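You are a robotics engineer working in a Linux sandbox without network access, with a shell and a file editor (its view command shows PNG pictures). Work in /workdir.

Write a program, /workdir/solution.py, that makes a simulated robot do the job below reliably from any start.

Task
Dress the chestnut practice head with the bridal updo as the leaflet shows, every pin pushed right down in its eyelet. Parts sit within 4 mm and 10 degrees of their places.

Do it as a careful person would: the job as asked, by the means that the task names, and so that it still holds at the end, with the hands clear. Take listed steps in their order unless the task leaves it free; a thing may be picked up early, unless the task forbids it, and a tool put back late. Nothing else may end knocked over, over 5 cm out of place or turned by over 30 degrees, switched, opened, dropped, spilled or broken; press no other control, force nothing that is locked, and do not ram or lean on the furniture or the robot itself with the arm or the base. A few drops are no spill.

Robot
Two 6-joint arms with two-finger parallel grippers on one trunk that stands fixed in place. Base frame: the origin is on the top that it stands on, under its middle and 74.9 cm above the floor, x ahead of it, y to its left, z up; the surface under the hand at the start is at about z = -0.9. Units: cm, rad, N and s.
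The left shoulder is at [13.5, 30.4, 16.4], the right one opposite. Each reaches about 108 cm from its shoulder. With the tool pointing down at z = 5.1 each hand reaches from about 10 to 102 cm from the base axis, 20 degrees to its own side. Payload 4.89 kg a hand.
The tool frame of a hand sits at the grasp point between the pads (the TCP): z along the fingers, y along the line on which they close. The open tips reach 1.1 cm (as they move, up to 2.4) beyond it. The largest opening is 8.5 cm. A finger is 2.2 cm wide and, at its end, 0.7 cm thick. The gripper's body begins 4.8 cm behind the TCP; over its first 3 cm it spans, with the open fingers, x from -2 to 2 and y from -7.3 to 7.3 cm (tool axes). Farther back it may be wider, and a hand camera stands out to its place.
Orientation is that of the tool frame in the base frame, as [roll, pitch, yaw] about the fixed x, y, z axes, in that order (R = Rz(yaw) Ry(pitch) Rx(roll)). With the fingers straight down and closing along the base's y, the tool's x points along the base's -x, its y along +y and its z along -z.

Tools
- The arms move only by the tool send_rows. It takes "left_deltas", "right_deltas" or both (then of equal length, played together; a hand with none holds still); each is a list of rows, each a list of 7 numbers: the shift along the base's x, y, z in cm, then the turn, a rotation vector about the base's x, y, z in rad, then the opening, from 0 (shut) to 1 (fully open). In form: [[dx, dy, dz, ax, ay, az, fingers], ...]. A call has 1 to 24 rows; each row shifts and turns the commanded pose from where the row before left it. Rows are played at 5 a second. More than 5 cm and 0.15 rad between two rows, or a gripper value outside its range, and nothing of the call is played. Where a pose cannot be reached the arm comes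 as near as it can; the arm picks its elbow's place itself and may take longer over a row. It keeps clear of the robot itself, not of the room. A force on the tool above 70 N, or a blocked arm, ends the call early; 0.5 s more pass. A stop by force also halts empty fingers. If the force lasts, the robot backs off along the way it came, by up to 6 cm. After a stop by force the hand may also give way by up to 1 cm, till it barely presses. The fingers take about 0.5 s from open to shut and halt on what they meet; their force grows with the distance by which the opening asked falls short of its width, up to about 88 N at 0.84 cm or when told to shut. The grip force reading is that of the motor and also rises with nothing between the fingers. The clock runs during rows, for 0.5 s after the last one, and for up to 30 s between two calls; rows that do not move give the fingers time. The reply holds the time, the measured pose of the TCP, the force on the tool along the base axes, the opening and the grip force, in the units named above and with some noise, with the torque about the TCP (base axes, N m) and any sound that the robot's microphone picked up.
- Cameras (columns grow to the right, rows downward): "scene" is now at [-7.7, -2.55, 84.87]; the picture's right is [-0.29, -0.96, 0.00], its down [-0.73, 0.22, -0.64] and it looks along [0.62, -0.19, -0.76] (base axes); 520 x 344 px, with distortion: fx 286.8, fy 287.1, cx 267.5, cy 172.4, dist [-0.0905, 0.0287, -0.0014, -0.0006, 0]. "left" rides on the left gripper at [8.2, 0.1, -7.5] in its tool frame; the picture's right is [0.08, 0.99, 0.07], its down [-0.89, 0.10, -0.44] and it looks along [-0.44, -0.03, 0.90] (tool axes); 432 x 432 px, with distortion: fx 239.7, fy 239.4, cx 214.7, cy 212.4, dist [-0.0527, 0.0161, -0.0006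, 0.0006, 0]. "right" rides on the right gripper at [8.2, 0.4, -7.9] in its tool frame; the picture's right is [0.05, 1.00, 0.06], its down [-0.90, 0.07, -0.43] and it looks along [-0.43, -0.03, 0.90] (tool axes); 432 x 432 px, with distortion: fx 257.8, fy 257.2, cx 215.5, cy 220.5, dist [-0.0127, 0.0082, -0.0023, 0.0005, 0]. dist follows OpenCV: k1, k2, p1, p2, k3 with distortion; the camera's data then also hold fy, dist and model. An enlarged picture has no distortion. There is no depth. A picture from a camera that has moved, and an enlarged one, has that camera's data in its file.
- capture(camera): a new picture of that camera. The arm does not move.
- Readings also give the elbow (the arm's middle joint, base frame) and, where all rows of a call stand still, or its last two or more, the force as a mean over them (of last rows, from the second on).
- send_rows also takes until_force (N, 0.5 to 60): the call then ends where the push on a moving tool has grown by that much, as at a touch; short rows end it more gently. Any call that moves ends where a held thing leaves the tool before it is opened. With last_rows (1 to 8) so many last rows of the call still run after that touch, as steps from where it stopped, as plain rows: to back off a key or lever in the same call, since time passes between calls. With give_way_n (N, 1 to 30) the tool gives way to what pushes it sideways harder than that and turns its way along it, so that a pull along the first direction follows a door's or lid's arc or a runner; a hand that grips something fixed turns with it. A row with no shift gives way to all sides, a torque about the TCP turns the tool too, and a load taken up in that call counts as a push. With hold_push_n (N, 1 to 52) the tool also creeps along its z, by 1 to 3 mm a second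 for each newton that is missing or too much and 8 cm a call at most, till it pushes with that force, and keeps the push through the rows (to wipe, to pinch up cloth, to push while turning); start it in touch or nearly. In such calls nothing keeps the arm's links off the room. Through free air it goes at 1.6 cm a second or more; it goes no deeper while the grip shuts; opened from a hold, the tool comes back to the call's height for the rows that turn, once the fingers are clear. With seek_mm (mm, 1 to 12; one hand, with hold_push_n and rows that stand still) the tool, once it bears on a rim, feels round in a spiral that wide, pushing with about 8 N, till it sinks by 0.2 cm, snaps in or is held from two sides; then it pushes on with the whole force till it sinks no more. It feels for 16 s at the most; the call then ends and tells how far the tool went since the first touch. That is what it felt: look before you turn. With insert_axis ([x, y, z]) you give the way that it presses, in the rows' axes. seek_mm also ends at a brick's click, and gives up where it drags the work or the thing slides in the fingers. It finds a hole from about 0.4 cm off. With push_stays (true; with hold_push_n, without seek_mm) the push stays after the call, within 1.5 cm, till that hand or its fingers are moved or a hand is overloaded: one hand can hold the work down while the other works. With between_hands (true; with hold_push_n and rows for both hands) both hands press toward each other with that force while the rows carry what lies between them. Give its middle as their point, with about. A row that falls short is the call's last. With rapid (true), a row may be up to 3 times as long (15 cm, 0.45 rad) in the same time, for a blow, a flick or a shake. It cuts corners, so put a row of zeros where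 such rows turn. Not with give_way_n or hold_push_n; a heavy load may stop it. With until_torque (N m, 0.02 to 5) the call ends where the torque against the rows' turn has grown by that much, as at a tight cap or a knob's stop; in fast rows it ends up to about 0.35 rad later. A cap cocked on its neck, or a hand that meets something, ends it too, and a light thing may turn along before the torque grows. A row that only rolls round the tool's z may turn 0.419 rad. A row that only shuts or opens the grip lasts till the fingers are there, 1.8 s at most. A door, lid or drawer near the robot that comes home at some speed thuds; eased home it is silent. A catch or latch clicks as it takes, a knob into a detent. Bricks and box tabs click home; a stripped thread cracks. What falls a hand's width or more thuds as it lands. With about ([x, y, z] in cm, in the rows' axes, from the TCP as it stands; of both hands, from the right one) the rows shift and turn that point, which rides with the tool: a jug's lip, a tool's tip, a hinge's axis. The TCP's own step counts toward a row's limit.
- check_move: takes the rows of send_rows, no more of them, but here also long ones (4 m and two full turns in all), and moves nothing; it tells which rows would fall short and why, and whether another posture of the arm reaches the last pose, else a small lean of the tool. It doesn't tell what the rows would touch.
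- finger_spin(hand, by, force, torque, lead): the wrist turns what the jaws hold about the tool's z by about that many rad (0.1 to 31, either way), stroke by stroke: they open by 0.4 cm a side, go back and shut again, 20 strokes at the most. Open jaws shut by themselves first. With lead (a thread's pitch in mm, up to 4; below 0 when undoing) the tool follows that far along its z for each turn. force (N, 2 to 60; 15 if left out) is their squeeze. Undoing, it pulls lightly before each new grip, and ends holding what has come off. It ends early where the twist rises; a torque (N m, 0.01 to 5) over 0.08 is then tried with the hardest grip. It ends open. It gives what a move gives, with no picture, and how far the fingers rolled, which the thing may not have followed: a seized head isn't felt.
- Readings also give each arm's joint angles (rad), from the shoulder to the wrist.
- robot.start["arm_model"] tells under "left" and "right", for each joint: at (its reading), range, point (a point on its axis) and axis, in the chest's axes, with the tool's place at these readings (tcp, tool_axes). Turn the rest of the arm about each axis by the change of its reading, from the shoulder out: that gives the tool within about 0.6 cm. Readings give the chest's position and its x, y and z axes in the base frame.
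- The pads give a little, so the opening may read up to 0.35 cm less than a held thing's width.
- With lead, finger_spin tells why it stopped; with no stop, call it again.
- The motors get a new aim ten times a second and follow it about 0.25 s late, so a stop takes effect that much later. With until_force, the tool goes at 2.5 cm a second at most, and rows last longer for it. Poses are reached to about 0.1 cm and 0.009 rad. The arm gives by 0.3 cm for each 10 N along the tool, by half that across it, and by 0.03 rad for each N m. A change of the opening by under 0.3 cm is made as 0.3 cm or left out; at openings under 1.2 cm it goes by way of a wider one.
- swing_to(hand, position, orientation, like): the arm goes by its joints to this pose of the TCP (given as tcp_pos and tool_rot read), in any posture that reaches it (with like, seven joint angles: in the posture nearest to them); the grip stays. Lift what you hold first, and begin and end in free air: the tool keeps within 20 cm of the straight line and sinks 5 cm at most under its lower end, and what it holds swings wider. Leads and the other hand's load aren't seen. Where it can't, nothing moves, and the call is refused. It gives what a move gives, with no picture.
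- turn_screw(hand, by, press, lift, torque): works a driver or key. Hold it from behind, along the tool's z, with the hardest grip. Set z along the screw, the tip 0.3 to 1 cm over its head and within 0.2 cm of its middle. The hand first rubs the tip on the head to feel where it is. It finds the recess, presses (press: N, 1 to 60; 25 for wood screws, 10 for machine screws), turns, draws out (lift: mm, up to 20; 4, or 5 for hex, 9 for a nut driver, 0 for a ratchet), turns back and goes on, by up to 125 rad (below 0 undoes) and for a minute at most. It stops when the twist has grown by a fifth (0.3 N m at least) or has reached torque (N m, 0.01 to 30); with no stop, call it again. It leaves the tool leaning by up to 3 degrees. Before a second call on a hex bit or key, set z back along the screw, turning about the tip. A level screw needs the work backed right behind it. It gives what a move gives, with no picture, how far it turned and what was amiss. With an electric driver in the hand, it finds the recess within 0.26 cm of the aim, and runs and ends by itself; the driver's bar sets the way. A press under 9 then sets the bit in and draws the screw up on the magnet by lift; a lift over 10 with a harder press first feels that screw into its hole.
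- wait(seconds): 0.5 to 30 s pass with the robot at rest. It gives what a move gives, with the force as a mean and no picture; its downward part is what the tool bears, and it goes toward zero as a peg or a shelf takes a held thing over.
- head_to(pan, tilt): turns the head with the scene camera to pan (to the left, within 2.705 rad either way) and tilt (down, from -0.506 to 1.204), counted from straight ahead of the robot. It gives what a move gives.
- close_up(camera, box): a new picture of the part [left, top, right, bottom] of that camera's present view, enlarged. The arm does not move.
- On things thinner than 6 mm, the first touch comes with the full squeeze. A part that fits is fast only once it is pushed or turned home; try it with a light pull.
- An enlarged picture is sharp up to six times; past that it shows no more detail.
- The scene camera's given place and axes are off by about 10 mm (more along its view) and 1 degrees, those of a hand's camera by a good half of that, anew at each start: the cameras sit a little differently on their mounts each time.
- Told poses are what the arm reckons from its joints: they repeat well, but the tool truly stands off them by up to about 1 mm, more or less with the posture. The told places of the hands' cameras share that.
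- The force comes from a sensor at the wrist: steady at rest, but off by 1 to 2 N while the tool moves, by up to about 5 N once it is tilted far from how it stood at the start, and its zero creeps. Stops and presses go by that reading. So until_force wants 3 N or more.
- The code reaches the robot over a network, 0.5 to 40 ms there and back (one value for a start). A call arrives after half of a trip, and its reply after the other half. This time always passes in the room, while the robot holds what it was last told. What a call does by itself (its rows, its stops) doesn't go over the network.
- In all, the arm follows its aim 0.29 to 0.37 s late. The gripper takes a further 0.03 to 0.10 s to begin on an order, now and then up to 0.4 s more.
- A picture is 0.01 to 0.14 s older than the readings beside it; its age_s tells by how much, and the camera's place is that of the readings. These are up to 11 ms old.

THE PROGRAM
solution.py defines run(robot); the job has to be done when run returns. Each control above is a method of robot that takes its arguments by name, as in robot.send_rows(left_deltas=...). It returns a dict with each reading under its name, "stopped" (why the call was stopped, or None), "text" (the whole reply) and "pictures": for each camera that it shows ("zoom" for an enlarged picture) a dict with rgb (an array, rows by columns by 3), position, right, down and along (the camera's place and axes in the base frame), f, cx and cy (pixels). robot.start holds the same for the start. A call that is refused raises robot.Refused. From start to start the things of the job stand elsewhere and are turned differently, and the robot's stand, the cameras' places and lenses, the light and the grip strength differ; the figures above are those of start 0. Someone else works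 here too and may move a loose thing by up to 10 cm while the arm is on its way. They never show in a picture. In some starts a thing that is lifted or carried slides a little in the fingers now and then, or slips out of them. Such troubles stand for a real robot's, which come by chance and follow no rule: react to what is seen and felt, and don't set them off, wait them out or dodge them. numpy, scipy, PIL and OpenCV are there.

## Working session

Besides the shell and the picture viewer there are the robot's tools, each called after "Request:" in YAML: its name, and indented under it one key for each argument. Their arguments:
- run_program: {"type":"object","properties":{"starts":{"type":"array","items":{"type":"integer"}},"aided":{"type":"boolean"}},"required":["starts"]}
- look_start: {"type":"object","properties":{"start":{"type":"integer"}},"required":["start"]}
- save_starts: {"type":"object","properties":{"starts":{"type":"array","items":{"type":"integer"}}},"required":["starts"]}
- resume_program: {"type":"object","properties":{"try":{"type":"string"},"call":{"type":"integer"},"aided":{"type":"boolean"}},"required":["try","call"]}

Start 0 reads:
time_s: 0.0
left_tcp_pos: [43.64, 50.6, 40.18]
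left_tool_rot: [3.141, 0.0, 3.142]
left_wrist_force: [0.0, 0.0, 0.0]
left_torque: [0.0, 0.0, 0.0]
left_gripper_width: 8.51
left_grip_force: 0.0
left_joint angles: [-0.578, -0.293, 0.0, 1.676, 1.382, 1.571, -0.578]
left_elbow: [-3.91, 34.69, 57.11]
right_tcp_pos: [53.1, -46.37, 41.2]
right_tool_rot: [-3.142, 0.0, -3.141]
right_wrist_force: [0.0, 0.0, 0.0]
right_torque: [0.0, 0.0, 0.0]
right_gripper_width: 8.51
right_grip_force: 0.1
right_joint angles: [-0.38, -0.079, 0.0, 1.478, 1.401, 1.571, -0.38]
right_elbow: [3.21, -40.1, 58.8]
chest position: [-0.01, -0.01, 16.41]
chest axes: [[1.0, 0.0005, 0.0], [-0.0005, 1.0, 0.0], [0.0, 0.0, 1.0]]
head pan, tilt: [-0.298, 0.871]
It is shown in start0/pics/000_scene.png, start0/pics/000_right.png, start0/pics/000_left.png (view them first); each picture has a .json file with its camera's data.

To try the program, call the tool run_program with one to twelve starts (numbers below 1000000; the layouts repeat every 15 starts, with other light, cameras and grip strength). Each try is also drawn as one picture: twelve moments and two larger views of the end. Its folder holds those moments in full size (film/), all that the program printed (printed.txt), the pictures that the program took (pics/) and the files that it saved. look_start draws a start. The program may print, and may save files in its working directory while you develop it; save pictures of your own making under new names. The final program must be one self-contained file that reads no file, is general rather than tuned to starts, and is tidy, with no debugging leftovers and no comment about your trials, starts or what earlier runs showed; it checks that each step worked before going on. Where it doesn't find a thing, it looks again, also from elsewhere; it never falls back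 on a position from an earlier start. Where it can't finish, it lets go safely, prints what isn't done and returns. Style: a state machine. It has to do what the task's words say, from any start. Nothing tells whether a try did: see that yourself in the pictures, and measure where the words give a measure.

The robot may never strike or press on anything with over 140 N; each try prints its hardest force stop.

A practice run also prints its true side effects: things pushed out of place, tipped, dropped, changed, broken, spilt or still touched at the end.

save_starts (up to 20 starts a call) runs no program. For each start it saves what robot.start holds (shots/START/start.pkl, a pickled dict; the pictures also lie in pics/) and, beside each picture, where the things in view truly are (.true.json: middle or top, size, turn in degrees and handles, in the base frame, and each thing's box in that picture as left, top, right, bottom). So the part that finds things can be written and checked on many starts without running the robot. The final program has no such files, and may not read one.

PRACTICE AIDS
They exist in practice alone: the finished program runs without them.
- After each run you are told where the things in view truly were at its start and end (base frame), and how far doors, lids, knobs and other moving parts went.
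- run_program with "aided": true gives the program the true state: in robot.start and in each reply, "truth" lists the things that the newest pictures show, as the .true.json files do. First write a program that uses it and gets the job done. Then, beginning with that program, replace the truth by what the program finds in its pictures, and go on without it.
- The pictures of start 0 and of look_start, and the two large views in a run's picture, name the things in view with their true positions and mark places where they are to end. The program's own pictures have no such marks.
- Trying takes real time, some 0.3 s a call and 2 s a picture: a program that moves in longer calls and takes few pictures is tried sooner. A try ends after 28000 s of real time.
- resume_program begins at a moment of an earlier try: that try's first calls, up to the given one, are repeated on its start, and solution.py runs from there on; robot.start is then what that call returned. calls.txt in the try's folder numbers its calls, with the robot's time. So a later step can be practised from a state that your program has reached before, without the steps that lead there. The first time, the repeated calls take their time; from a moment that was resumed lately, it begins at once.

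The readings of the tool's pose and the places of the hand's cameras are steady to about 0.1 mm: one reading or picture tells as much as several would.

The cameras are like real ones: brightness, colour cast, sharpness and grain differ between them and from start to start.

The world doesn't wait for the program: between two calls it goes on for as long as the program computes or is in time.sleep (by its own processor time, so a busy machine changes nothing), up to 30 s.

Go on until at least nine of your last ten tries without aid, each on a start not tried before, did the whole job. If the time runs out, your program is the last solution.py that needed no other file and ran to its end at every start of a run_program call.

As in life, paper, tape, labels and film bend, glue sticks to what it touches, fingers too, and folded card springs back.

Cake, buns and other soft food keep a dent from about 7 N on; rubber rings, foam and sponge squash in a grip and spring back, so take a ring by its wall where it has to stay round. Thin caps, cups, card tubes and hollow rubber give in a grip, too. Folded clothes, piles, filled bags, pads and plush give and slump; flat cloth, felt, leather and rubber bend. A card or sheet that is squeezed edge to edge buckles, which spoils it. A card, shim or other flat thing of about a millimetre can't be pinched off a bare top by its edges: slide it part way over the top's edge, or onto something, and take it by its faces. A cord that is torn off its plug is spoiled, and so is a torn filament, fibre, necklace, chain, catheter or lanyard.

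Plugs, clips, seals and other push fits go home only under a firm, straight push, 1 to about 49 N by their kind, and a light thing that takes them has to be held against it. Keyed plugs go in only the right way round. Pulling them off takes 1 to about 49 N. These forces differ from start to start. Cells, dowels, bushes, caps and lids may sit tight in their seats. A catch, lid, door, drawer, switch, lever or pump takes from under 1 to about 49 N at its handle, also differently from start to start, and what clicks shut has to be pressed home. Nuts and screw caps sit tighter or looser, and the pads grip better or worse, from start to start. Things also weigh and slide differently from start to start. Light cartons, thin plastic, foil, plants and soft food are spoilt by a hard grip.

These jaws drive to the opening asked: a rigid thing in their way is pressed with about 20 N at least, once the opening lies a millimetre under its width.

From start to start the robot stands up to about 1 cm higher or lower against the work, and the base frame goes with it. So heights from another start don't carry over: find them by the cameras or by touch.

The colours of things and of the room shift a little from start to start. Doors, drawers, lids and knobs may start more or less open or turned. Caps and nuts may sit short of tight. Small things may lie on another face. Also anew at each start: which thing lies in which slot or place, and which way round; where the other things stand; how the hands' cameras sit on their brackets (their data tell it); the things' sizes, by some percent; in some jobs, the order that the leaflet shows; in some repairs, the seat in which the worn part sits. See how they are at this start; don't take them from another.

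```bash
cd /workdir; ls -laR . | head -50; cat start0/pics/*.json; nproc; free -g; python3 -V
```

```text
.:
total 16
drwxr-xr-x  4 agent agent 4096 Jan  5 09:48 .
drwxr-xr-x 22 root  root  4096 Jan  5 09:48 ..
drwxr-xr-x  2 agent agent 4096 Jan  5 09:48 pics
drwxr-xr-x  3 agent agent 4096 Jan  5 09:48 start0

./pics:
total 8
drwxr-xr-x 2 agent agent 4096 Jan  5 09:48 .
drwxr-xr-x 4 agent agent 4096 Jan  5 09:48 ..

./start0:
total 12
drwxr-xr-x 3 agent agent 4096 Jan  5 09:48 .
drwxr-xr-x 4 agent agent 4096 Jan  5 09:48 ..
drwxr-xr-x 2 agent agent 4096 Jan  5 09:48 pics

./start0/pics:
total 816
drwxr-xr-x 2 agent agent   4096 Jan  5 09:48 .
drwxr-xr-x 3 agent agent   4096 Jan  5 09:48 ..
-rw-r--r-- 1 agent agent    273 Jan  1  1970 000_left.json
-rw-r--r-- 1 agent agent 272463 Jan  1  1970 000_left.png
-rw-r--r-- 1 agent agent    272 Jan  1  1970 000_right.json
-rw-r--r-- 1 agent agent 240337 Jan  1  1970 000_right.png
-rw-r--r-- 1 agent agent    273 Jan  1  1970 000_scene.json
-rw-r--r-- 1 agent agent 297760 Jan  1  1970 000_scene.png
{"position": [35.52, 50.75, 47.65], "right": [-0.0811, 0.9942, -0.07], "down": [0.8925, 0.1037, 0.439], "along": [0.4438, -0.0269, -0.8957], "f": 239.7, "cx": 214.7, "cy": 212.4, "fy": 239.4, "dist": [-0.0527, 0.0161, -0.0006, 0.0006, 0], "model": "radial", "age_s": 0.033}{"position": [44.89, -45.9, 49.24], "right": [-0.0551, 0.997, -0.0547], "down": [0.9018, 0.0733, 0.426], "along": [0.4287, -0.0259, -0.903], "f": 257.8, "cx": 215.5, "cy": 220.5, "fy": 257.2, "dist": [-0.0127, 0.0082, -0.0023, 0.0005, 0], "model": "radial", "age_s": 0.03}{"position": [-7.7, -2.55, 84.87], "right": [-0.293, -0.9561, 0.0], "down": [-0.7312, 0.224, -0.6443], "along": [0.6161, -0.1888, -0.7647], "f": 286.8, "cx": 267.5, "cy": 172.4, "fy": 287.1, "dist": [-0.0905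, 0.0287, -0.0014, -0.0006, 0], "model": "radial", "age_s": 0.036}2
               total        used        free      shared  buff/cache   available
Mem:               3           0           3           0           0           3
Swap:              0           0           0
Python 3.13.15
```

View /workdir/start0/pics/000_scene.png

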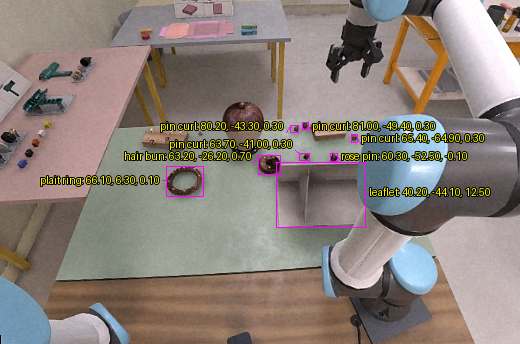

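View /workdir/start0/pics/000_right.png

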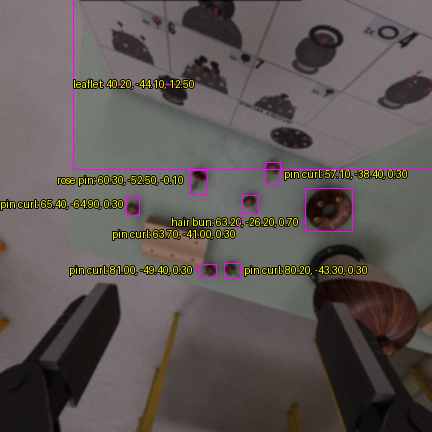

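View /workdir/start0/pics/000_left.png

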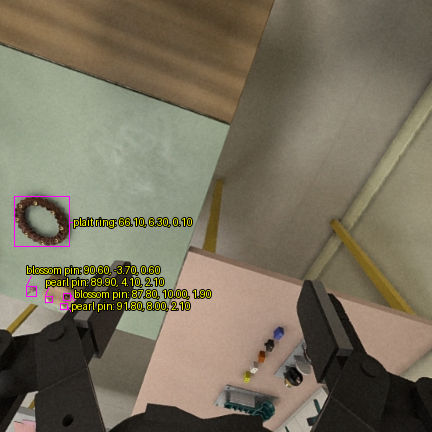

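Request:
save_starts:
  starts: [0,1,2,3,4,5,6,7,8,9,10,11,12,13,14,15,16,17,18,19]

```text
shots/0: start.pkl, pics/000_scene.true.json, pics/000_right.true.json, pics/000_left.true.json
start 1: the simulator could not run this start; take another
shots/2: start.pkl, pics/000_scene.true.json, pics/000_right.true.json, pics/000_left.true.json
shots/3: start.pkl, pics/000_scene.true.json, pics/000_right.true.json, pics/000_left.true.json
shots/4: start.pkl, pics/000_scene.true.json, pics/000_right.true.json, pics/000_left.true.json
start 5: the simulator could not run this start; take another
shots/6: start.pkl, pics/000_scene.true.json, pics/000_right.true.json, pics/000_left.true.json
shots/7: start.pkl, pics/000_scene.true.json, pics/000_right.true.json, pics/000_left.true.json
shots/8: start.pkl, pics/000_scene.true.json, pics/000_right.true.json, pics/000_left.true.json
shots/9: start.pkl, pics/000_scene.true.json, pics/000_right.true.json, pics/000_left.true.json
shots/10: start.pkl, pics/000_scene.true.json, pics/000_right.true.json, pics/000_left.true.json
shots/11: start.pkl, pics/000_scene.true.json, pics/000_right.true.json, pics/000_left.true.json
shots/12: start.pkl, pics/000_scene.true.json, pics/000_right.true.json, pics/000_left.true.json
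shots/13: start.pkl, pics/000_scene.true.json, pics/000_right.true.json, pics/000_left.true.json
start 14: the simulator could not run this start; take another
shots/15: start.pkl, pics/000_scene.true.json, pics/000_right.true.json, pics/000_left.true.json
start 16: the simulator could not run this start; take another
shots/17: start.pkl, pics/000_scene.true.json, pics/000_right.true.json, pics/000_left.true.json
shots/18: start.pkl, pics/000_scene.true.json, pics/000_right.true.json, pics/000_left.true.json
shots/19: start.pkl, pics/000_scene.true.json, pics/000_right.true.json, pics/000_left.true.json
```

Request:
look_start:
  start: 0

```text
time_s: 0.0
left_tcp_pos: [43.64, 50.6, 40.18]
left_tool_rot: [3.141, 0.0, 3.142]
left_wrist_force: [0.0, 0.0, 0.0]
left_torque: [0.0, 0.0, 0.0]
left_gripper_width: 8.51
left_grip_force: 0.0
left_joint angles: [-0.578, -0.293, 0.0, 1.676, 1.382, 1.571, -0.578]
left_elbow: [-3.91, 34.69, 57.11]
right_tcp_pos: [53.1, -46.37, 41.2]
right_tool_rot: [-3.142, 0.0, -3.141]
right_wrist_force: [0.0, 0.0, 0.0]
right_torque: [0.0, 0.0, 0.0]
right_gripper_width: 8.51
right_grip_force: 0.1
right_joint angles: [-0.38, -0.079, 0.0, 1.478, 1.401, 1.571, -0.38]
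right_elbow: [3.21, -40.1, 58.8]
chest position: [-0.01, -0.01, 16.41]
chest axes: [[1.0, 0.0005, 0.0], [-0.0005, 1.0, 0.0], [0.0, 0.0, 1.0]]
head pan, tilt: [-0.298, 0.871]
pictures: runs/002_start0/pics/000_scene.png, runs/002_start0/pics/000_right.png, runs/002_start0/pics/000_left.png
```

```bash
cd /workdir; ls -R shots/0 runs pics; for f in shots/0/pics/*.true.json; do echo $f; cat $f; echo; done; python3 -c "
import pickle
d=pickle.load(open('shots/0/start.pkl','rb'))
for k,v in d.items():
    if k=='pictures':
        for c,p in v.items(): print(c,{a:(b if a!='rgb' else b.shape) for a,b in p.items()})
    else: print(k,repr(v))
"; pip list 2>/dev/null
```

```text
pics:

runs:
002_start0

runs/002_start0:
pics

runs/002_start0/pics:
000_left.json
000_left.png
000_right.json
000_right.png
000_scene.json
000_scene.png

shots/0:
pics
start.pkl

shots/0/pics:
000_left.json
000_left.png
000_left.true.json
000_right.json
000_right.png
000_right.true.json
000_scene.json
000_scene.png
000_scene.true.json
shots/0/pics/000_left.true.json
{"time_s": 0.0, "things": [{"name": "hair bun", "centre": [63.2, -26.2, 0.7], "size": [8.4, 8.5, 3.1], "yaw": -125.0, "tilt": 0, "foot_top_z": [-0.9, 2.2]}, {"name": "plait ring", "centre": [66.1, 6.3, 0.1], "size": [13.6, 13.6, 2.0], "yaw": 84.0, "tilt": 0, "foot_top_z": [-1.6, 1.8], "box": [14, 196, 69, 246]}, {"name": "pin curl", "centre": [57.1, -38.4, 0.3], "size": [2.4, 2.4, 4.0], "yaw": 78.0, "tilt": 90, "foot_top_z": [-1.4, 2.0]}, {"name": "pin curl", "centre": [81.0, -49.4, 0.3], "size": [2.4, 2.4, 4.0], "yaw": 40.0, "tilt": 90, "foot_top_z": [-1.2, 1.7]}, {"name": "pin curl", "centre": [65.4, -64.9, 0.3], "size": [2.4, 2.4, 4.0], "yaw": -114.0, "tilt": 90, "foot_top_z": [-1.4, 2.0]}, {"name": "pin curl", "centre": [80.2, -43.3,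 0.3], "size": [2.4, 2.4, 4.0], "yaw": -42.0, "tilt": 90, "foot_top_z": [-1.2, 1.7]}, {"name": "pin curl", "centre": [63.7, -41.0, 0.3], "size": [2.4, 2.4, 4.0], "yaw": 127.0, "tilt": 90, "foot_top_z": [-1.4, 2.0]}, {"name": "pearl pin", "centre": [89.9, 4.1, 2.1], "size": [1.4, 1.4, 3.3], "yaw": 127.0, "tilt": 0, "foot_top_z": [0.5, 3.8], "box": [45, 296, 52, 302]}, {"name": "blossom pin", "centre": [90.6, -3.7, 0.6], "size": [1.8, 1.8, 3.0], "yaw": 129.0, "tilt": 180, "foot_top_z": [-0.9, 2.0], "box": [26, 286, 36, 296]}, {"name": "pearl pin", "centre": [91.8, 8.0, 2.1], "size": [1.4, 1.4, 3.3], "yaw": 148.0, "tilt": 0, "foot_top_z": [0.5, 3.8], "box": [60, 303, 67, 309]}, {"name": "blossom pin", "centre": [87.8, 10.0, 1.9], "size": [1.8, 1.8, 3.0], "yaw": -54.0, "tilt": 0, "foot_top_z": [0.5, 3.4], "box": [63, 293, 70, 300]}, {"name": "rose pin", "centre": [60.3, -52.5, -0.1], "size": [2.8, 2.8, 5.5], "yaw": 78.0, "tilt": 73, "foot_top_z": [-2.7, 2.5]}, {"name": "leaflet", "centre": [40.2, -44.1, 12.5], "size": [42.4, 19.5, 26.8], "yaw": 74.0, "tilt": 0, "foot_top_z": [-0.9, 25.9]}]}
shots/0/pics/000_right.true.json
{"time_s": 0.0, "things": [{"name": "hair bun", "centre": [63.2, -26.2, 0.7], "size": [8.4, 8.5, 3.1], "yaw": -125.0, "tilt": 0, "foot_top_z": [-0.9, 2.2], "box": [305, 188, 352, 231]}, {"name": "plait ring", "centre": [66.1, 6.3, 0.1], "size": [13.6, 13.6, 2.0], "yaw": 84.0, "tilt": 0, "foot_top_z": [-1.6, 1.8]}, {"name": "pin curl", "centre": [57.1, -38.4, 0.3], "size": [2.4, 2.4, 4.0], "yaw": 78.0, "tilt": 90, "foot_top_z": [-1.4, 2.0], "box": [265, 162, 280, 184]}, {"name": "pin curl", "centre": [81.0, -49.4, 0.3], "size": [2.4, 2.4, 4.0], "yaw": 40.0, "tilt": 90, "foot_top_z": [-1.2, 1.7], "box": [199, 264, 216, 277]}, {"name": "pin curl", "centre": [65.4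, -64.9, 0.3], "size": [2.4, 2.4, 4.0], "yaw": -114.0, "tilt": 90, "foot_top_z": [-1.4, 2.0], "box": [126, 196, 139, 215]}, {"name": "pin curl", "centre": [80.2, -43.3, 0.3], "size": [2.4, 2.4, 4.0], "yaw": -42.0, "tilt": 90, "foot_top_z": [-1.2, 1.7], "box": [224, 263, 240, 278]}, {"name": "pin curl", "centre": [63.7, -41.0, 0.3], "size": [2.4, 2.4, 4.0], "yaw": 127.0, "tilt": 90, "foot_top_z": [-1.4, 2.0], "box": [242, 195, 258, 213]}, {"name": "pearl pin", "centre": [89.9, 4.1, 2.1], "size": [1.4, 1.4, 3.3], "yaw": 127.0, "tilt": 0, "foot_top_z": [0.5, 3.8]}, {"name": "blossom pin", "centre": [90.6, -3.7, 0.6], "size": [1.8, 1.8, 3.0], "yaw": 129.0, "tilt": 180, "foot_top_z": [-0.9, 2.0]}, {"name": "pearl pin", "centre": [91.8, 8.0, 2.1], "size": [1.4, 1.4, 3.3], "yaw": 148.0, "tilt": 0, "foot_top_z": [0.5, 3.8]}, {"name": "blossom pin", "centre": [87.8, 10.0, 1.9], "size": [1.8, 1.8, 3.0], "yaw": -54.0, "tilt": 0, "foot_top_z": [0.5, 3.4]}, {"name": "rose pin", "centre": [60.3, -52.5, -0.1], "size": [2.8, 2.8, 5.5], "yaw": 78.0, "tilt": 73, "foot_top_z": [-2.7, 2.5], "box": [190, 170, 207, 194]}, {"name": "leaflet", "centre": [40.2, -44.1, 12.5], "size": [42.4, 19.5, 26.8], "yaw": 74.0, "tilt": 0, "foot_top_z": [-0.9, 25.9], "box": [73, -1, 437, 169]}]}
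shots/0/pics/000_scene.true.json
{"time_s": 0.0, "things": [{"name": "hair bun", "centre": [63.2, -26.2, 0.7], "size": [8.4, 8.5, 3.1], "yaw": -125.0, "tilt": 0, "foot_top_z": [-0.9, 2.2], "box": [258, 155, 280, 174]}, {"name": "plait ring", "centre": [66.1, 6.3, 0.1], "size": [13.6, 13.6, 2.0], "yaw": 84.0, "tilt": 0, "foot_top_z": [-1.6, 1.8], "box": [166, 166, 203, 196]}, {"name": "pin curl", "centre": [57.1, -38.4, 0.3], "size": [2.4, 2.4, 4.0], "yaw": 78.0, "tilt": 90, "foot_top_z": [-1.4, 2.0]}, {"name": "pin curl", "centre": [81.0, -49.4, 0.3], "size": [2.4, 2.4, 4.0], "yaw": 40.0, "tilt": 90, "foot_top_z": [-1.2, 1.7], "box": [302, 122, 308, 129]}, {"name": "pin curl", "centre": [65.4, -64.9, 0.3], "size": [2.4, 2.4, 4.0], "yaw": -114.0, "tilt": 90, "foot_top_z": [-1.4, 2.0], "box": [351, 134, 357, 142]}, {"name": "pin curl", "centre": [80.2, -43.3, 0.3], "size": [2.4, 2.4, 4.0], "yaw": -42.0, "tilt": 90, "foot_top_z": [-1.2, 1.7], "box": [290, 125, 298, 132]}, {"name": "pin curl", "centre": [63.7, -41.0, 0.3], "size": [2.4, 2.4, 4.0], "yaw": 127.0, "tilt": 90, "foot_top_z": [-1.4, 2.0], "box": [299, 153, 309, 160]}, {"name": "pearl pin", "centre": [89.9, 4.1, 2.1], "size": [1.4, 1.4, 3.3], "yaw": 127.0, "tilt": 0, "foot_top_z": [0.5, 3.8]}, {"name": "blossom pin", "centre": [90.6, -3.7, 0.6], "size": [1.8, 1.8, 3.0], "yaw": 129.0, "tilt": 180, "foot_top_z": [-0.9, 2.0]}, {"name": "pearl pin", "centre": [91.8, 8.0, 2.1], "size": [1.4, 1.4, 3.3], "yaw": 148.0, "tilt": 0, "foot_top_z": [0.5, 3.8]}, {"name": "blossom pin", "centre": [87.8, 10.0, 1.9], "size": [1.8, 1.8, 3.0], "yaw": -54.0, "tilt": 0, "foot_top_z": [0.5, 3.4]}, {"name": "rose pin", "centre": [60.3, -52.5, -0.1], "size": [2.8, 2.8, 5.5], "yaw": 78.0, "tilt": 73, "foot_top_z": [-2.7, 2.5], "box": [330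, 153, 337, 161]}, {"name": "leaflet", "centre": [40.2, -44.1, 12.5], "size": [42.4, 19.5, 26.8], "yaw": 74.0, "tilt": 0, "foot_top_z": [-0.9, 25.9], "box": [276, 162, 365, 227]}]}
stopped None
text 'time_s: 0.0\nleft_tcp_pos: [43.64, 50.6, 40.18]\nleft_tool_rot: [3.141, 0.0, 3.142]\nleft_wrist_force: [0.0, 0.0, 0.0]\nleft_torque: [0.0, 0.0, 0.0]\nleft_gripper_width: 8.51\nleft_grip_force: 0.0\nleft_joint angles: [-0.578, -0.293, 0.0, 1.676, 1.382, 1.571, -0.578]\nleft_elbow: [-3.91, 34.69, 57.11]\nright_tcp_pos: [53.1, -46.37, 41.2]\nright_tool_rot: [-3.142, 0.0, -3.141]\nright_wrist_force: [0.0, 0.0, 0.0]\nright_torque: [0.0, 0.0, 0.0]\nright_gripper_width: 8.51\nright_grip_force: 0.1\nright_joint angles: [-0.38, -0.079, 0.0, 1.478, 1.401, 1.571, -0.38]\nright_elbow: [3.21, -40.1, 58.8]\nchest position: [-0.01, -0.01, 16.41]\nchest axes: [[1.0, 0.0005, 0.0], [-0.0005, 1.0, 0.0], [0.0, 0.0, 1.0]]\nhead pan, tilt: [-0.298, 0.871]'
time_s 0.0
left_tcp_pos [43.64, 50.6, 40.18]
left_tool_rot [3.141, 0.0, 3.142]
left_wrist_force [0.0, 0.0, 0.0]
left_torque [0.0, 0.0, 0.0]
left_gripper_width 8.51
left_grip_force 0.0
left_joint angles [-0.578, -0.293, 0.0, 1.676, 1.382, 1.571, -0.578]
left_elbow [-3.91, 34.69, 57.11]
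right_tcp_pos [53.1, -46.37, 41.2]
right_tool_rot [-3.142, 0.0, -3.141]
right_wrist_force [0.0, 0.0, 0.0]
right_torque [0.0, 0.0, 0.0]
right_gripper_width 8.51
right_grip_force 0.1
right_joint angles [-0.38, -0.079, 0.0, 1.478, 1.401, 1.571, -0.38]
right_elbow [3.21, -40.1, 58.8]
chest position [-0.01, -0.01, 16.41]
chest axes [[1.0, 0.0005, 0.0], [-0.0005, 1.0, 0.0], [0.0, 0.0, 1.0]]
head pan, tilt [-0.298, 0.871]
scene {'position': array([-7.7 , -2.55, 84.87]), 'right': array([-0.293 , -0.9561,  0.    ]), 'down': array([-0.7312,  0.224 , -0.6443]), 'along': array([ 0.6161, -0.1888, -0.7647]), 'f': 286.8, 'cx': 267.5, 'cy': 172.4, 'fy': 287.1, 'dist': array([-0.0905,  0.0287, -0.0014, -0.0006,  0.    ]), 'model': 'radial', 'age_s': 0.036, 'rgb': (344, 520, 3)}
right {'position': array([ 44.89, -45.9 ,  49.24]), 'right': array([-0.0551,  0.997 , -0.0547]), 'down': array([0.9018, 0.0733, 0.426 ]), 'along': array([ 0.4287, -0.0259, -0.903 ]), 'f': 257.8, 'cx': 215.5, 'cy': 220.5, 'fy': 257.2, 'dist': array([-0.0127,  0.0082, -0.0023,  0.0005,  0.    ]), 'model': 'radial', 'age_s': 0.03, 'rgb': (432, 432, 3)}
left {'position': array([35.52, 50.75, 47.65]), 'right': array([-0.0811,  0.9942, -0.07  ]), 'down': array([0.8925, 0.1037, 0.439 ]), 'along': array([ 0.4438, -0.0269, -0.8957]), 'f': 239.7, 'cx': 214.7, 'cy': 212.4, 'fy': 239.4, 'dist': array([-0.0527,  0.0161, -0.0006,  0.0006,  0.    ]), 'model': 'radial', 'age_s': 0.033, 'rgb': (432, 432, 3)}
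arm_model {'left': {'at': [-0.57823, -0.29304, 0.0, 1.67621, 1.38282, 1.57097, -0.5784], 'range': [[-2.96706, 2.96706], [-1.65806, 1.95477], [0.0, 0.0], [0.03491, 2.86234], [-1.15192, 4.76475], [-2.96706, 2.96706], [-3.05433, 3.05433]], 'point': [[6.0, 42.0, 0.0], [13.54, 30.44, 0.0], [13.54, 30.44, 0.0], [-3.9, 34.7, 40.69], [28.35, 55.75, 48.01], [35.29, 45.12, 48.01], [43.66, 50.58, 38.0]], 'axis': [[0.0, 0.0, -1.0], [-0.5466, 0.8374, 0.0], [0.0, 0.0, 0.0], [-0.5466, 0.8374, 0.0], [0.5466, -0.8374, 0.0], [0.8374, 0.5466, -0.0003], [0.0003, 0.0001, 1.0]], 'slides': [False, False, False, False, False, False, False], 'tcp': [43.66, 50.58, 23.8], 'tool_axes': [[-1.0, 0.0001, 0.0003], [0.0001, 1.0, -0.0001], [-0.0003, -0.0001, -1.0]]}, 'right': {'at': [-0.38031, -0.07802, 0.0, 1.47882, 1.4015, 1.5708, -0.38066], 'range': [[-2.96706, 2.96706], [-1.65806, 1.95477], [0.0, 0.0], [0.03491, 2.86234], [-1.15192, 4.76475], [-2.96706, 2.96706], [-3.05433, 3.05433]], 'point': [[6.0, -42.0, 0.0], [11.12, -29.19, 0.0], [11.12, -29.19, 0.0], [3.18, -40.12, 42.37], [39.06, -54.46, 49.01], [43.77, -42.67, 49.01], [53.06, -46.38, 39.01]], 'axis': [[0.0, 0.0, 1.0], [0.3712, 0.9286, 0.0], [0.0, 0.0, 0.0], [0.3712, 0.9286, 0.0], [-0.3712, -0.9286, 0.0], [-0.9286, 0.3712, -0.0006], [0.0006, -0.0002, -1.0]], 'slides': [False, False, False, False, False, False, False], 'tcp': [53.07, -46.38, 24.81], 'tool_axes': [[-1.0, -0.0004, -0.0006], [-0.0004, 1.0, -0.0002], [0.0006, -0.0002, -1.0]]}}
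```

```bash
cd /workdir; mkdir -p tmp; python3 -c "
import pickle,glob,json,os
import numpy as np,cv2
ss=sorted(int(x) for x in os.listdir('shots'))
ims=[]
for s in ss:
    d=pickle.load(open(f'shots/{s}/start.pkl','rb'))
    im=d['pictures']['scene']['rgb'].copy()
    cv2.putText(im,str(s),(5,25),0,1,(255,255,0),2)
    ims.append(im)
    t=json.load(open(f'shots/{s}/pics/000_scene.true.json'))
    print('---',s,d['left_tcp_pos'],d['right_tcp_pos'],d['head pan, tilt'])
    for x in t['things']: print('  ',x['name'],x['centre'],x['size'],x['yaw'],x['tilt'], {k:v for k,v in x.items() if k not in ('name','centre','size','yaw','tilt','box','foot_top_z')} or '')
for k in range(0,len(ims),6):
    g=ims[k:k+6]
    while len(g)<6: g.append(np.zeros_like(ims[0]))
    m=np.vstack([np.hstack(g[i:i+3]) for i in (0,3)])
    cv2.imwrite(f'tmp/scenes{k//6}.png',m[:,:,::-1])
print(cv2.__version__)
"
```

```text
--- 0 [43.64, 50.6, 40.18] [53.1, -46.37, 41.2] [-0.298, 0.871]
   hair bun [63.2, -26.2, 0.7] [8.4, 8.5, 3.1] -125.0 0 
   plait ring [66.1, 6.3, 0.1] [13.6, 13.6, 2.0] 84.0 0 
   pin curl [57.1, -38.4, 0.3] [2.4, 2.4, 4.0] 78.0 90 
   pin curl [81.0, -49.4, 0.3] [2.4, 2.4, 4.0] 40.0 90 
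   pin curl [65.4, -64.9, 0.3] [2.4, 2.4, 4.0] -114.0 90 
   pin curl [80.2, -43.3, 0.3] [2.4, 2.4, 4.0] -42.0 90 
   pin curl [63.7, -41.0, 0.3] [2.4, 2.4, 4.0] 127.0 90 
   pearl pin [89.9, 4.1, 2.1] [1.4, 1.4, 3.3] 127.0 0 
   blossom pin [90.6, -3.7, 0.6] [1.8, 1.8, 3.0] 129.0 180 
   pearl pin [91.8, 8.0, 2.1] [1.4, 1.4, 3.3] 148.0 0 
   blossom pin [87.8, 10.0, 1.9] [1.8, 1.8, 3.0] -54.0 0 
   rose pin [60.3, -52.5, -0.1] [2.8, 2.8, 5.5] 78.0 73 
   leaflet [40.2, -44.1, 12.5] [42.4, 19.5, 26.8] 74.0 0 
--- 2 [37.84, 8.73, 44.15] [35.12, -16.43, 49.34] [-0.112, 0.848]
   hair bun [82.8, -11.8, 0.9] [9.6, 9.7, 3.6] -110.0 0 
   plait ring [57.6, 14.5, 0.3] [15.5, 15.5, 2.3] 69.0 0 
   pin curl [81.4, -19.8, 0.5] [2.8, 2.8, 4.5] -14.0 90 
   pin curl [73.6, -32.9, 1.4] [2.8, 2.8, 4.5] -121.0 180 
   pin curl [67.8, -17.9, 1.4] [2.8, 2.8, 4.5] -65.0 180 
   pin curl [66.4, -10.7, 1.4] [2.8, 2.8, 4.5] -179.0 180 
   pin curl [86.3, -41.3, 1.4] [2.8, 2.8, 4.5] -40.0 180 
   pearl pin [83.2, 19.3, 2.6] [1.6, 1.6, 3.8] 167.0 0 
   blossom pin [78.1, 19.0, 2.4] [2.1, 2.1, 3.4] 129.0 0 
   pearl pin [82.8, 24.4, 2.6] [1.6, 1.6, 3.8] -57.0 0 
   blossom pin [77.8, 24.0, 2.4] [2.1, 2.1, 3.4] -48.0 0 
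   pearl pin [82.5, 29.4, 2.6] [1.6, 1.6, 3.8] -156.0 0 
   blossom pin [77.4, 29.1, 2.4] [2.1, 2.1, 3.4] 144.0 0 
   pearl pin [82.2, 34.5, 2.6] [1.6, 1.6, 3.8] 10.0 0 
   blossom pin [77.1, 34.1, 2.4] [2.1, 2.1, 3.4] 173.0 0 
   rose pin [75.1, -28.8, 0.1] [3.2, 3.2, 6.2] -135.0 74 
--- 3 [35.97, 14.6, 47.61] [50.91, -23.56, 39.07] [-0.096, 0.784]
   hair bun [62.3, -25.7, 1.3] [8.4, 8.5, 3.2] -15.0 0 
   plait ring [67.0, 10.3, 0.8] [13.7, 13.7, 2.0] 91.0 0 
   pin curl [89.2, -18.4, 1.0] [2.5, 2.5, 4.0] -65.0 90 
   pin curl [82.0, -54.5, 1.0] [2.5, 2.5, 4.0] 99.0 90 
   pin curl [77.2, -20.4, 1.0] [2.5, 2.5, 4.0] -158.0 90 
   pin curl [88.8, -24.9, 1.0] [2.5, 2.5, 4.0] 49.0 90 
   pin curl [58.0, -2.6, 1.0] [2.5, 2.5, 4.0] 32.0 90 
   pearl pin [85.3, 17.3, 2.8] [1.4, 1.4, 3.4] 177.0 0 
   blossom pin [80.9, 17.1, 2.6] [1.9, 1.9, 3.0] 124.0 0 
   pearl pin [85.1, 21.8, 2.8] [1.4, 1.4, 3.4] -8.0 0 
   blossom pin [80.7, 21.6, 2.6] [1.9, 1.9, 3.0] 126.0 0 
   pearl pin [84.9, 26.2, 2.8] [1.4, 1.4, 3.4] -138.0 0 
   blossom pin [80.5, 26.0, 2.6] [1.9, 1.9, 3.0] -58.0 0 
   pearl pin [84.7, 30.7, 2.8] [1.4, 1.4, 3.4] -159.0 0 
   blossom pin [84.5, 40.0, 0.3] [1.9, 1.9, 3.0] -20.0 69 
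   rose pin [71.1, -17.5, 0.6] [2.8, 2.8, 5.5] -138.0 73 
--- 4 [35.2, 16.38, 49.1] [60.27, -18.71, 46.32] [0.045, 0.806]
   hair bun [73.4, -16.9, 1.3] [9.0, 9.0, 3.3] 151.0 0 
   plait ring [58.7, 24.8, 0.7] [14.5, 14.5, 2.2] 122.0 0 
   pin curl [91.1, 3.9, 1.8] [2.6, 2.6, 4.2] 125.0 180 
   pin curl [96.1, 1.1, 1.8] [2.6, 2.6, 4.2] -73.0 180 
   pin curl [85.0, -0.1, 1.8] [2.6, 2.6, 4.2] -163.0 180 
   pin curl [79.6, -29.9, 1.8] [2.6, 2.6, 4.2] -45.0 180 
   pin curl [91.3, -4.2, 1.8] [2.6, 2.6, 4.2] -155.0 180 
   pearl pin [86.6, 42.6, 2.9] [1.5, 1.5, 3.6] 119.0 0 
   blossom pin [82.4, 40.2, 2.7] [2.0, 2.0, 3.2] 64.0 0 
   rose pin [83.1, -20.7, 0.5] [3.0, 3.0, 5.8] -177.0 73 
   leaflet [53.6, -23.4, 12.8] [41.8, 19.2, 26.4] 92.0 0 
--- 6 [35.91, 14.71, 50.5] [45.09, -14.87, 40.02] [0.016, 0.834]
   hair bun [60.5, 17.4, 1.2] [9.7, 9.7, 3.6] 15.0 0 
   plait ring [60.2, 32.4, 0.5] [15.6, 15.6, 2.3] 123.0 0 
   pin curl [69.5, -21.5, 0.7] [2.8, 2.8, 4.6] -64.0 90 
   pin curl [80.0, -7.5, 0.7] [2.8, 2.8, 4.6] -172.0 90 
   pin curl [89.0, -9.6, 0.7] [2.8, 2.8, 4.6] 7.0 90 
   pin curl [87.3, 0.6, 0.7] [2.8, 2.8, 4.6] 6.0 90 
   pin curl [98.6, -33.9, 0.7] [2.8, 2.8, 4.6] -128.0 90 
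   pearl pin [84.1, 31.5, 2.9] [1.6, 1.6, 3.9] -179.0 0 
   blossom pin [79.0, 31.5, 2.7] [2.1, 2.1, 3.4] 85.0 0 
   pearl pin [84.2, 36.6, 2.9] [1.6, 1.6, 3.9] -53.0 0 
   blossom pin [79.1, 36.6, 2.7] [2.1, 2.1, 3.4] -20.0 0 
   pearl pin [84.2, 41.7, 2.9] [1.6, 1.6, 3.9] 60.0 0 
   blossom pin [79.1, 41.7, 2.7] [2.1, 2.1, 3.4] 89.0 0 
   rose pin [89.8, -20.2, 4.0] [3.2, 3.2, 6.3] -61.0 0 
   leaflet [46.8, -27.2, 12.8] [42.7, 19.6, 27.0] 97.0 0 
--- 7 [45.84, 32.39, 47.73] [37.21, -11.2, 44.9] [0.016, 0.801]
   hair bun [66.2, -14.4, 1.4] [8.4, 8.5, 3.1] 7.0 0 
   plait ring [62.1, 30.3, 0.9] [13.6, 13.6, 2.0] 97.0 0 
   pin curl [84.1, -5.0, 1.8] [2.4, 2.4, 4.0] 3.0 180 
   pin curl [84.6, 1.5, 1.8] [2.4, 2.4, 4.0] 46.0 180 
   pin curl [76.8, -25.5, 1.0] [2.4, 2.4, 4.0] -92.0 90 
   pin curl [87.1, -40.9, 1.8] [2.4, 2.4, 4.0] 151.0 180 
   pin curl [66.8, 1.1, 1.8] [2.4, 2.4, 4.0] -3.0 180 
   pearl pin [85.1, 36.1, 2.9] [1.4, 1.4, 3.3] -55.0 0 
   blossom pin [81.9, 33.0, 2.7] [1.8, 1.8, 3.0] 21.0 0 
   pearl pin [82.0, 39.3, 2.9] [1.4, 1.4, 3.3] -7.0 0 
   blossom pin [78.8, 36.2, 2.7] [1.8, 1.8, 3.0] 70.0 0 
   pearl pin [78.8, 42.5, 2.9] [1.4, 1.4, 3.3] 137.0 0 
   blossom pin [75.7, 39.3, 2.7] [1.8, 1.8, 3.0] 148.0 0 
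   pearl pin [75.7, 45.6, 2.9] [1.4, 1.4, 3.3] -46.0 0 
   blossom pin [70.8, 47.1, 0.4] [1.8, 1.8, 3.0] -126.0 69 
   rose pin [83.6, -3.3, 0.7] [2.8, 2.8, 5.5] -75.0 73 
--- 8 [47.88, 29.24, 46.29] [46.5, -9.49, 39.98] [0.159, 0.794]
   hair bun [75.2, -1.9, 0.9] [9.5, 9.6, 3.5] -103.0 0 
   plait ring [53.8, 34.1, 0.3] [15.3, 15.3, 2.3] 107.0 0 
   pin curl [64.3, -12.4, 0.5] [2.8, 2.8, 4.5] 174.0 90 
   pin curl [84.6, -33.8, 0.5] [2.8, 2.8, 4.5] 116.0 90 
   pin curl [68.3, -24.5, 0.5] [2.8, 2.8, 4.5] 34.0 90 
   pin curl [94.5, -7.2, 0.5] [2.8, 2.8, 4.5] 65.0 90 
   pin curl [88.7, -5.2, 0.5] [2.8, 2.8, 4.5] 139.0 90 
   pearl pin [80.8, 37.5, 2.6] [1.5, 1.5, 3.8] 136.0 0 
   blossom pin [76.4, 33.8, -0.2] [2.1, 2.1, 3.3] 108.0 69 
   pearl pin [80.6, 42.5, 2.6] [1.5, 1.5, 3.8] 23.0 0 
   blossom pin [75.6, 42.3, 2.4] [2.1, 2.1, 3.3] 62.0 0 
   pearl pin [80.5, 47.5, 2.6] [1.5, 1.5, 3.8] -58.0 0 
   blossom pin [75.4, 47.3, 2.4] [2.1, 2.1, 3.3] -82.0 0 
   pearl pin [80.3, 52.5, 2.6] [1.5, 1.5, 3.8] -56.0 0 
   blossom pin [73.4, 62.5, 0.2] [2.1, 2.1, 3.3] -171.0 90 
   rose pin [65.2, 5.1, 0.1] [3.1, 3.1, 6.2] 122.0 73 
--- 9 [49.8, 25.83, 44.94] [37.26, -10.86, 49.07] [0.119, 0.824]
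   hair bun [59.9, 15.3, 1.2] [9.4, 9.4, 3.5] 114.0 0 
   plait ring [52.9, 37.2, 0.6] [15.1, 15.1, 2.3] 130.0 0 
   pin curl [65.0, 11.7, 1.7] [2.7, 2.7, 4.4] 4.0 180 
   pin curl [88.0, -27.6, 1.7] [2.7, 2.7, 4.4] 72.0 180 
   pin curl [79.4, 0.0, 1.7] [2.7, 2.7, 4.4] 113.0 180 
   pin curl [94.8, -11.7, 0.8] [2.7, 2.7, 4.4] 42.0 90 
   pin curl [80.3, -30.0, 0.8] [2.7, 2.7, 4.4] -180.0 90 
   pearl pin [79.5, 46.0, 2.9] [1.5, 1.5, 3.7] 128.0 0 
   blossom pin [74.9, 44.3, 2.7] [2.1, 2.1, 3.3] -37.0 0 
   pearl pin [77.8, 50.6, 2.9] [1.5, 1.5, 3.7] 119.0 0 
   blossom pin [73.1, 48.9, 2.7] [2.1, 2.1, 3.3] 110.0 0 
   pearl pin [76.0, 55.3, 2.9] [1.5, 1.5, 3.7] 45.0 0 
   blossom pin [71.4, 53.5, 2.7] [2.1, 2.1, 3.3] -108.0 0 
   pearl pin [67.2, 65.7, 0.2] [1.5, 1.5, 3.7] -136.0 90 
   blossom pin [69.7, 58.2, 2.7] [2.1, 2.1, 3.3] 47.0 0 
   rose pin [73.6, -6.6, 0.4] [3.1, 3.1, 6.1] -74.0 73 
--- 10 [46.76, 31.03, 41.02] [38.48, -5.59, 47.19] [0.141, 0.819]
   hair bun [52.0, 11.6, 1.2] [8.6, 8.7, 3.2] -154.0 0 
   plait ring [63.4, 29.2, 0.6] [13.9, 13.9, 2.1] 82.0 0 
   pin curl [91.7, -28.3, 1.6] [2.5, 2.5, 4.1] 52.0 180 
   pin curl [64.6, -10.7, 1.6] [2.5, 2.5, 4.1] 135.0 180 
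   pin curl [77.4, 0.8, 1.6] [2.5, 2.5, 4.1] -51.0 180 
   pin curl [75.6, -31.8, 1.6] [2.5, 2.5, 4.1] 16.0 180 
   pearl pin [78.2, 49.0, 2.7] [1.4, 1.4, 3.4] -122.0 0 
   blossom pin [74.3, 46.8, 2.5] [1.9, 1.9, 3.0] 34.0 0 
   pearl pin [76.0, 53.0, 2.7] [1.4, 1.4, 3.4] 173.0 0 
   blossom pin [72.0, 50.7, 2.5] [1.9, 1.9, 3.0] 119.0 0 
   blossom pin [69.8, 54.7, 2.5] [1.9, 1.9, 3.0] -50.0 0 
   pearl pin [71.5, 60.9, 2.7] [1.4, 1.4, 3.4] 126.0 0 
   blossom pin [67.5, 58.7, 2.5] [1.9, 1.9, 3.0] -69.0 0 
   rose pin [78.5, -17.3, 0.4] [2.8, 2.8, 5.6] 49.0 73 
   leaflet [46.1, -25.1, 13.9] [45.5, 20.9, 28.7] 102.0 0 
--- 11 [52.75, 18.97, 40.22] [36.38, -13.47, 47.64] [0.068, 0.778]
   hair bun [69.2, -18.0, 1.6] [9.7, 9.8, 3.6] -18.0 0 
   plait ring [63.4, 18.7, 1.0] [15.7, 15.7, 2.3] 104.0 0 
   pin curl [63.8, -34.3, 2.4] [2.8, 2.8, 4.6] 89.0 161 
   pin curl [81.7, -2.8, 2.4] [2.8, 2.8, 4.6] -53.0 164 
   pin curl [89.9, -32.1, 2.1] [2.8, 2.8, 4.6] -5.0 180 
   pin curl [90.7, -17.9, 1.9] [2.8, 2.8, 4.6] 134.0 21 
   pin curl [68.7, -3.4, 2.1] [2.8, 2.8, 4.6] 23.0 180 
   pearl pin [88.0, 35.2, 3.3] [1.6, 1.6, 3.9] 24.0 0 
   blossom pin [82.9, 34.7, 3.1] [2.1, 2.1, 3.4] 32.0 0 
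   pearl pin [87.6, 40.3, 3.3] [1.6, 1.6, 3.9] 160.0 0 
   blossom pin [82.5, 39.8, 3.1] [2.1, 2.1, 3.4] -17.0 0 
   pearl pin [87.1, 45.3, 3.3] [1.6, 1.6, 3.9] -81.0 0 
   blossom pin [82.0, 44.9, 3.1] [2.1, 2.1, 3.4] 71.0 0 
   blossom pin [80.6, 55.2, 0.5] [2.1, 2.1, 3.4] 145.0 69 
   rose pin [75.9, -37.9, 0.7] [3.2, 3.2, 6.3] -173.0 73 
--- 12 [45.28, 14.25, 42.92] [47.42, -29.95, 46.9] [-0.119, 0.812]
   hair bun [67.7, -17.3, 1.6] [9.3, 9.3, 3.5] 11.0 0 
   plait ring [60.7, 11.4, 1.0] [15.0, 15.0, 2.2] 84.0 0 
   pin curl [81.2, -25.5, 2.1] [2.7, 2.7, 4.4] 38.0 180 
   pin curl [75.9, -43.5, 1.2] [2.7, 2.7, 4.4] -36.0 90 
   pin curl [70.4, -35.4, 1.2] [2.7, 2.7, 4.4] 123.0 90 
   pin curl [88.7, -27.9, 2.1] [2.7, 2.7, 4.4] 140.0 180 
   pin curl [84.4, -30.8, 1.2] [2.7, 2.7, 4.4] -121.0 90 
   pearl pin [87.7, 13.8, 3.2] [1.5, 1.5, 3.7] -114.0 0 
   blossom pin [82.8, 13.1, 3.0] [2.0, 2.0, 3.3] -73.0 0 
   pearl pin [86.9, 18.7, 3.2] [1.5, 1.5, 3.7] 33.0 0 
   blossom pin [82.1, 17.9, 3.0] [2.0, 2.0, 3.3] 137.0 0 
   pearl pin [86.2, 23.5, 3.2] [1.5, 1.5, 3.7] 47.0 0 
   blossom pin [81.4, 22.8, 3.0] [2.0, 2.0, 3.3] 145.0 0 
   pearl pin [85.5, 28.4, 3.2] [1.5, 1.5, 3.7] 46.0 0 
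   blossom pin [84.5, 34.1, 0.5] [2.0, 2.0, 3.3] 109.0 69 
   rose pin [64.8, -5.5, 0.8] [3.1, 3.1, 6.0] 82.0 73 
--- 13 [44.24, 17.28, 42.5] [44.51, -16.59, 42.96] [0.068, 0.824]
   hair bun [74.7, -12.4, 1.1] [8.4, 8.5, 3.2] 4.0 0 
   plait ring [52.8, 18.8, 0.5] [13.6, 13.6, 2.0] 136.0 0 
   pin curl [78.7, -20.9, 0.7] [2.4, 2.4, 4.0] -110.0 90 
   pin curl [85.2, -13.4, 0.7] [2.4, 2.4, 4.0] -19.0 90 
   pin curl [72.3, -32.0, 0.7] [2.4, 2.4, 4.0] 84.0 90 
   pin curl [64.9, -3.9, 0.7] [2.4, 2.4, 4.0] 153.0 90 
   pin curl [65.7, -31.1, 0.7] [2.4, 2.4, 4.0] -89.0 90 
   pearl pin [81.3, 29.8, 2.6] [1.4, 1.4, 3.4] -98.0 0 
   blossom pin [76.8, 30.2, 2.4] [1.9, 1.9, 3.0] -177.0 0 
   pearl pin [81.7, 34.2, 2.6] [1.4, 1.4, 3.4] -151.0 0 
   blossom pin [77.2, 34.6, 2.4] [1.9, 1.9, 3.0] 146.0 0 
   pearl pin [82.1, 38.7, 2.6] [1.4, 1.4, 3.4] -174.0 0 
   blossom pin [77.6, 39.0, 2.4] [1.9, 1.9, 3.0] -79.0 0 
   rose pin [55.8, -7.7, 0.3] [2.8, 2.8, 5.5] 156.0 73 
   leaflet [44.3, -32.1, 13.1] [43.0, 19.7, 27.2] 95.0 0 
--- 15 [47.47, 0.62, 38.66] [45.28, -33.1, 39.88] [-0.234, 0.791]
   hair bun [63.2, -26.2, 0.7] [8.4, 8.5, 3.1] -125.0 0 
   plait ring [66.1, 6.3, 0.1] [13.6, 13.6, 2.0] 84.0 0 
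   pin curl [54.5, -37.6, 1.1] [2.4, 2.4, 4.0] 35.0 180 
   pin curl [80.0, -50.0, 0.3] [2.4, 2.4, 4.0] 38.0 90 
   pin curl [68.0, -66.3, 1.1] [2.4, 2.4, 4.0] -161.0 180 
   pin curl [79.0, -42.3, 0.3] [2.4, 2.4, 4.0] -39.0 90 
   pin curl [61.3, -42.6, 1.1] [2.4, 2.4, 4.0] 83.0 180 
   pearl pin [89.9, 4.1, 2.1] [1.4, 1.4, 3.3] 127.0 0 
   blossom pin [84.4, -0.8, -0.3] [1.8, 1.8, 3.0] 163.0 69 
   pearl pin [91.8, 8.0, 2.1] [1.4, 1.4, 3.3] 148.0 0 
   blossom pin [87.8, 10.0, 1.9] [1.8, 1.8, 3.0] -54.0 0 
   pearl pin [93.8, 12.0, 2.1] [1.4, 1.4, 3.3] 137.0 0 
   blossom pin [88.4, 16.3, 1.9] [1.8, 1.8, 3.0] -178.0 6 
   pearl pin [95.7, 16.0, 2.1] [1.4, 1.4, 3.3] -172.0 0 
   rose pin [60.2, -52.6, -0.1] [2.8, 2.8, 5.5] 77.0 73 
   leaflet [39.7, -44.1, 12.5] [42.4, 19.5, 26.8] 75.0 0 
--- 17 [44.66, 16.11, 44.59] [53.12, -36.03, 41.19] [-0.108, 0.848]
   hair bun [82.8, -11.8, 0.9] [9.6, 9.7, 3.6] -110.0 0 
   plait ring [57.6, 14.5, 0.3] [15.5, 15.5, 2.3] 69.0 0 
   pin curl [81.4, -19.8, 0.5] [2.8, 2.8, 4.5] -14.0 90 
   pin curl [73.6, -33.0, 1.4] [2.8, 2.8, 4.5] -125.0 180 
   pin curl [67.8, -17.9, 1.4] [2.8, 2.8, 4.5] -65.0 180 
   pin curl [66.4, -10.6, 1.4] [2.8, 2.8, 4.5] 180.0 180 
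   pin curl [86.3, -41.2, 1.4] [2.8, 2.8, 4.5] -36.0 180 
   pearl pin [83.2, 19.3, 2.6] [1.6, 1.6, 3.8] 167.0 0 
   blossom pin [78.1, 19.0, 2.4] [2.1, 2.1, 3.4] 129.0 0 
   pearl pin [82.8, 24.4, 2.6] [1.6, 1.6, 3.8] -57.0 0 
   blossom pin [77.8, 24.0, 2.4] [2.1, 2.1, 3.4] -48.0 0 
   pearl pin [82.5, 29.4, 2.6] [1.6, 1.6, 3.8] -156.0 0 
   blossom pin [77.4, 29.1, 2.4] [2.1, 2.1, 3.4] 144.0 0 
   pearl pin [82.2, 34.5, 2.6] [1.6, 1.6, 3.8] 10.0 0 
   blossom pin [77.1, 34.1, 2.4] [2.1, 2.1, 3.4] 173.0 0 
   rose pin [75.0, -27.8, 0.1] [3.2, 3.2, 6.2] -142.0 73 
--- 18 [44.33, 17.0, 45.47] [47.98, -29.05, 37.37] [-0.089, 0.789]
   hair bun [62.3, -25.7, 1.3] [8.4, 8.5, 3.2] -15.0 0 
   plait ring [67.0, 10.3, 0.8] [13.7, 13.7, 2.0] 91.0 0 
   pin curl [89.3, -19.2, 1.0] [2.5, 2.5, 4.0] -57.0 90 
   pin curl [82.2, -53.2, 1.0] [2.5, 2.5, 4.0] 106.0 90 
   pin curl [76.3, -20.6, 1.0] [2.5, 2.5, 4.0] -145.0 90 
   pin curl [89.0, -25.0, 1.0] [2.5, 2.5, 4.0] 51.0 90 
   pin curl [58.8, -2.5, 1.0] [2.5, 2.5, 4.0] 38.0 90 
   pearl pin [85.3, 17.3, 2.8] [1.4, 1.4, 3.4] 177.0 0 
   blossom pin [80.9, 17.1, 2.6] [1.9, 1.9, 3.0] 124.0 0 
   pearl pin [85.1, 21.8, 2.8] [1.4, 1.4, 3.4] -8.0 0 
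   blossom pin [80.7, 21.6, 2.6] [1.9, 1.9, 3.0] 126.0 0 
   pearl pin [84.9, 26.2, 2.8] [1.4, 1.4, 3.4] -138.0 0 
   blossom pin [80.5, 26.0, 2.6] [1.9, 1.9, 3.0] -58.0 0 
   pearl pin [84.7, 30.7, 2.8] [1.4, 1.4, 3.4] -159.0 0 
   blossom pin [83.6, 38.8, 0.7] [1.9, 1.9, 3.0] -40.0 90 
   rose pin [71.0, -17.2, 0.6] [2.8, 2.8, 5.5] -139.0 73 
--- 19 [56.43, 25.62, 38.45] [74.54, -19.92, 40.56] [0.347, 0.935]
   hair bun [73.4, -16.9, 1.3] [9.0, 9.0, 3.3] 151.0 0 
   plait ring [58.7, 24.8, 0.7] [14.5, 14.5, 2.2] 122.0 0 
   pin curl [91.2, 3.8, 1.8] [2.6, 2.6, 4.2] 128.0 180 
   pin curl [96.3, 1.1, 1.8] [2.6, 2.6, 4.2] -83.0 180 
   pin curl [85.2, -0.1, 1.8] [2.6, 2.6, 4.2] -159.0 180 
   pin curl [79.7, -30.1, 1.8] [2.6, 2.6, 4.2] -47.0 180 
   pin curl [91.4, -4.2, 1.8] [2.6, 2.6, 4.2] -156.0 180 
   pearl pin [86.6, 42.6, 2.9] [1.5, 1.5, 3.6] 119.0 0 
   blossom pin [82.4, 40.3, 2.7] [2.0, 2.0, 3.2] 64.0 0 
   blossom pin [78.5, 42.3, 2.7] [2.0, 2.0, 3.2] -174.0 5 
   pearl pin [81.9, 50.8, 2.9] [1.5, 1.5, 3.6] 177.0 0 
   blossom pin [77.8, 48.5, 2.7] [2.0, 2.0, 3.2] 158.0 0 
   pearl pin [79.6, 55.0, 2.9] [1.5, 1.5, 3.6] 18.0 0 
   blossom pin [72.9, 52.5, 2.7] [2.0, 2.0, 3.2] 134.0 3 
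   rose pin [82.7, -20.8, 0.5] [3.0, 3.0, 5.8] -165.0 73 
   leaflet [53.6, -23.4, 12.8] [41.8, 19.2, 26.4] 92.0 0 
4.12.0
```

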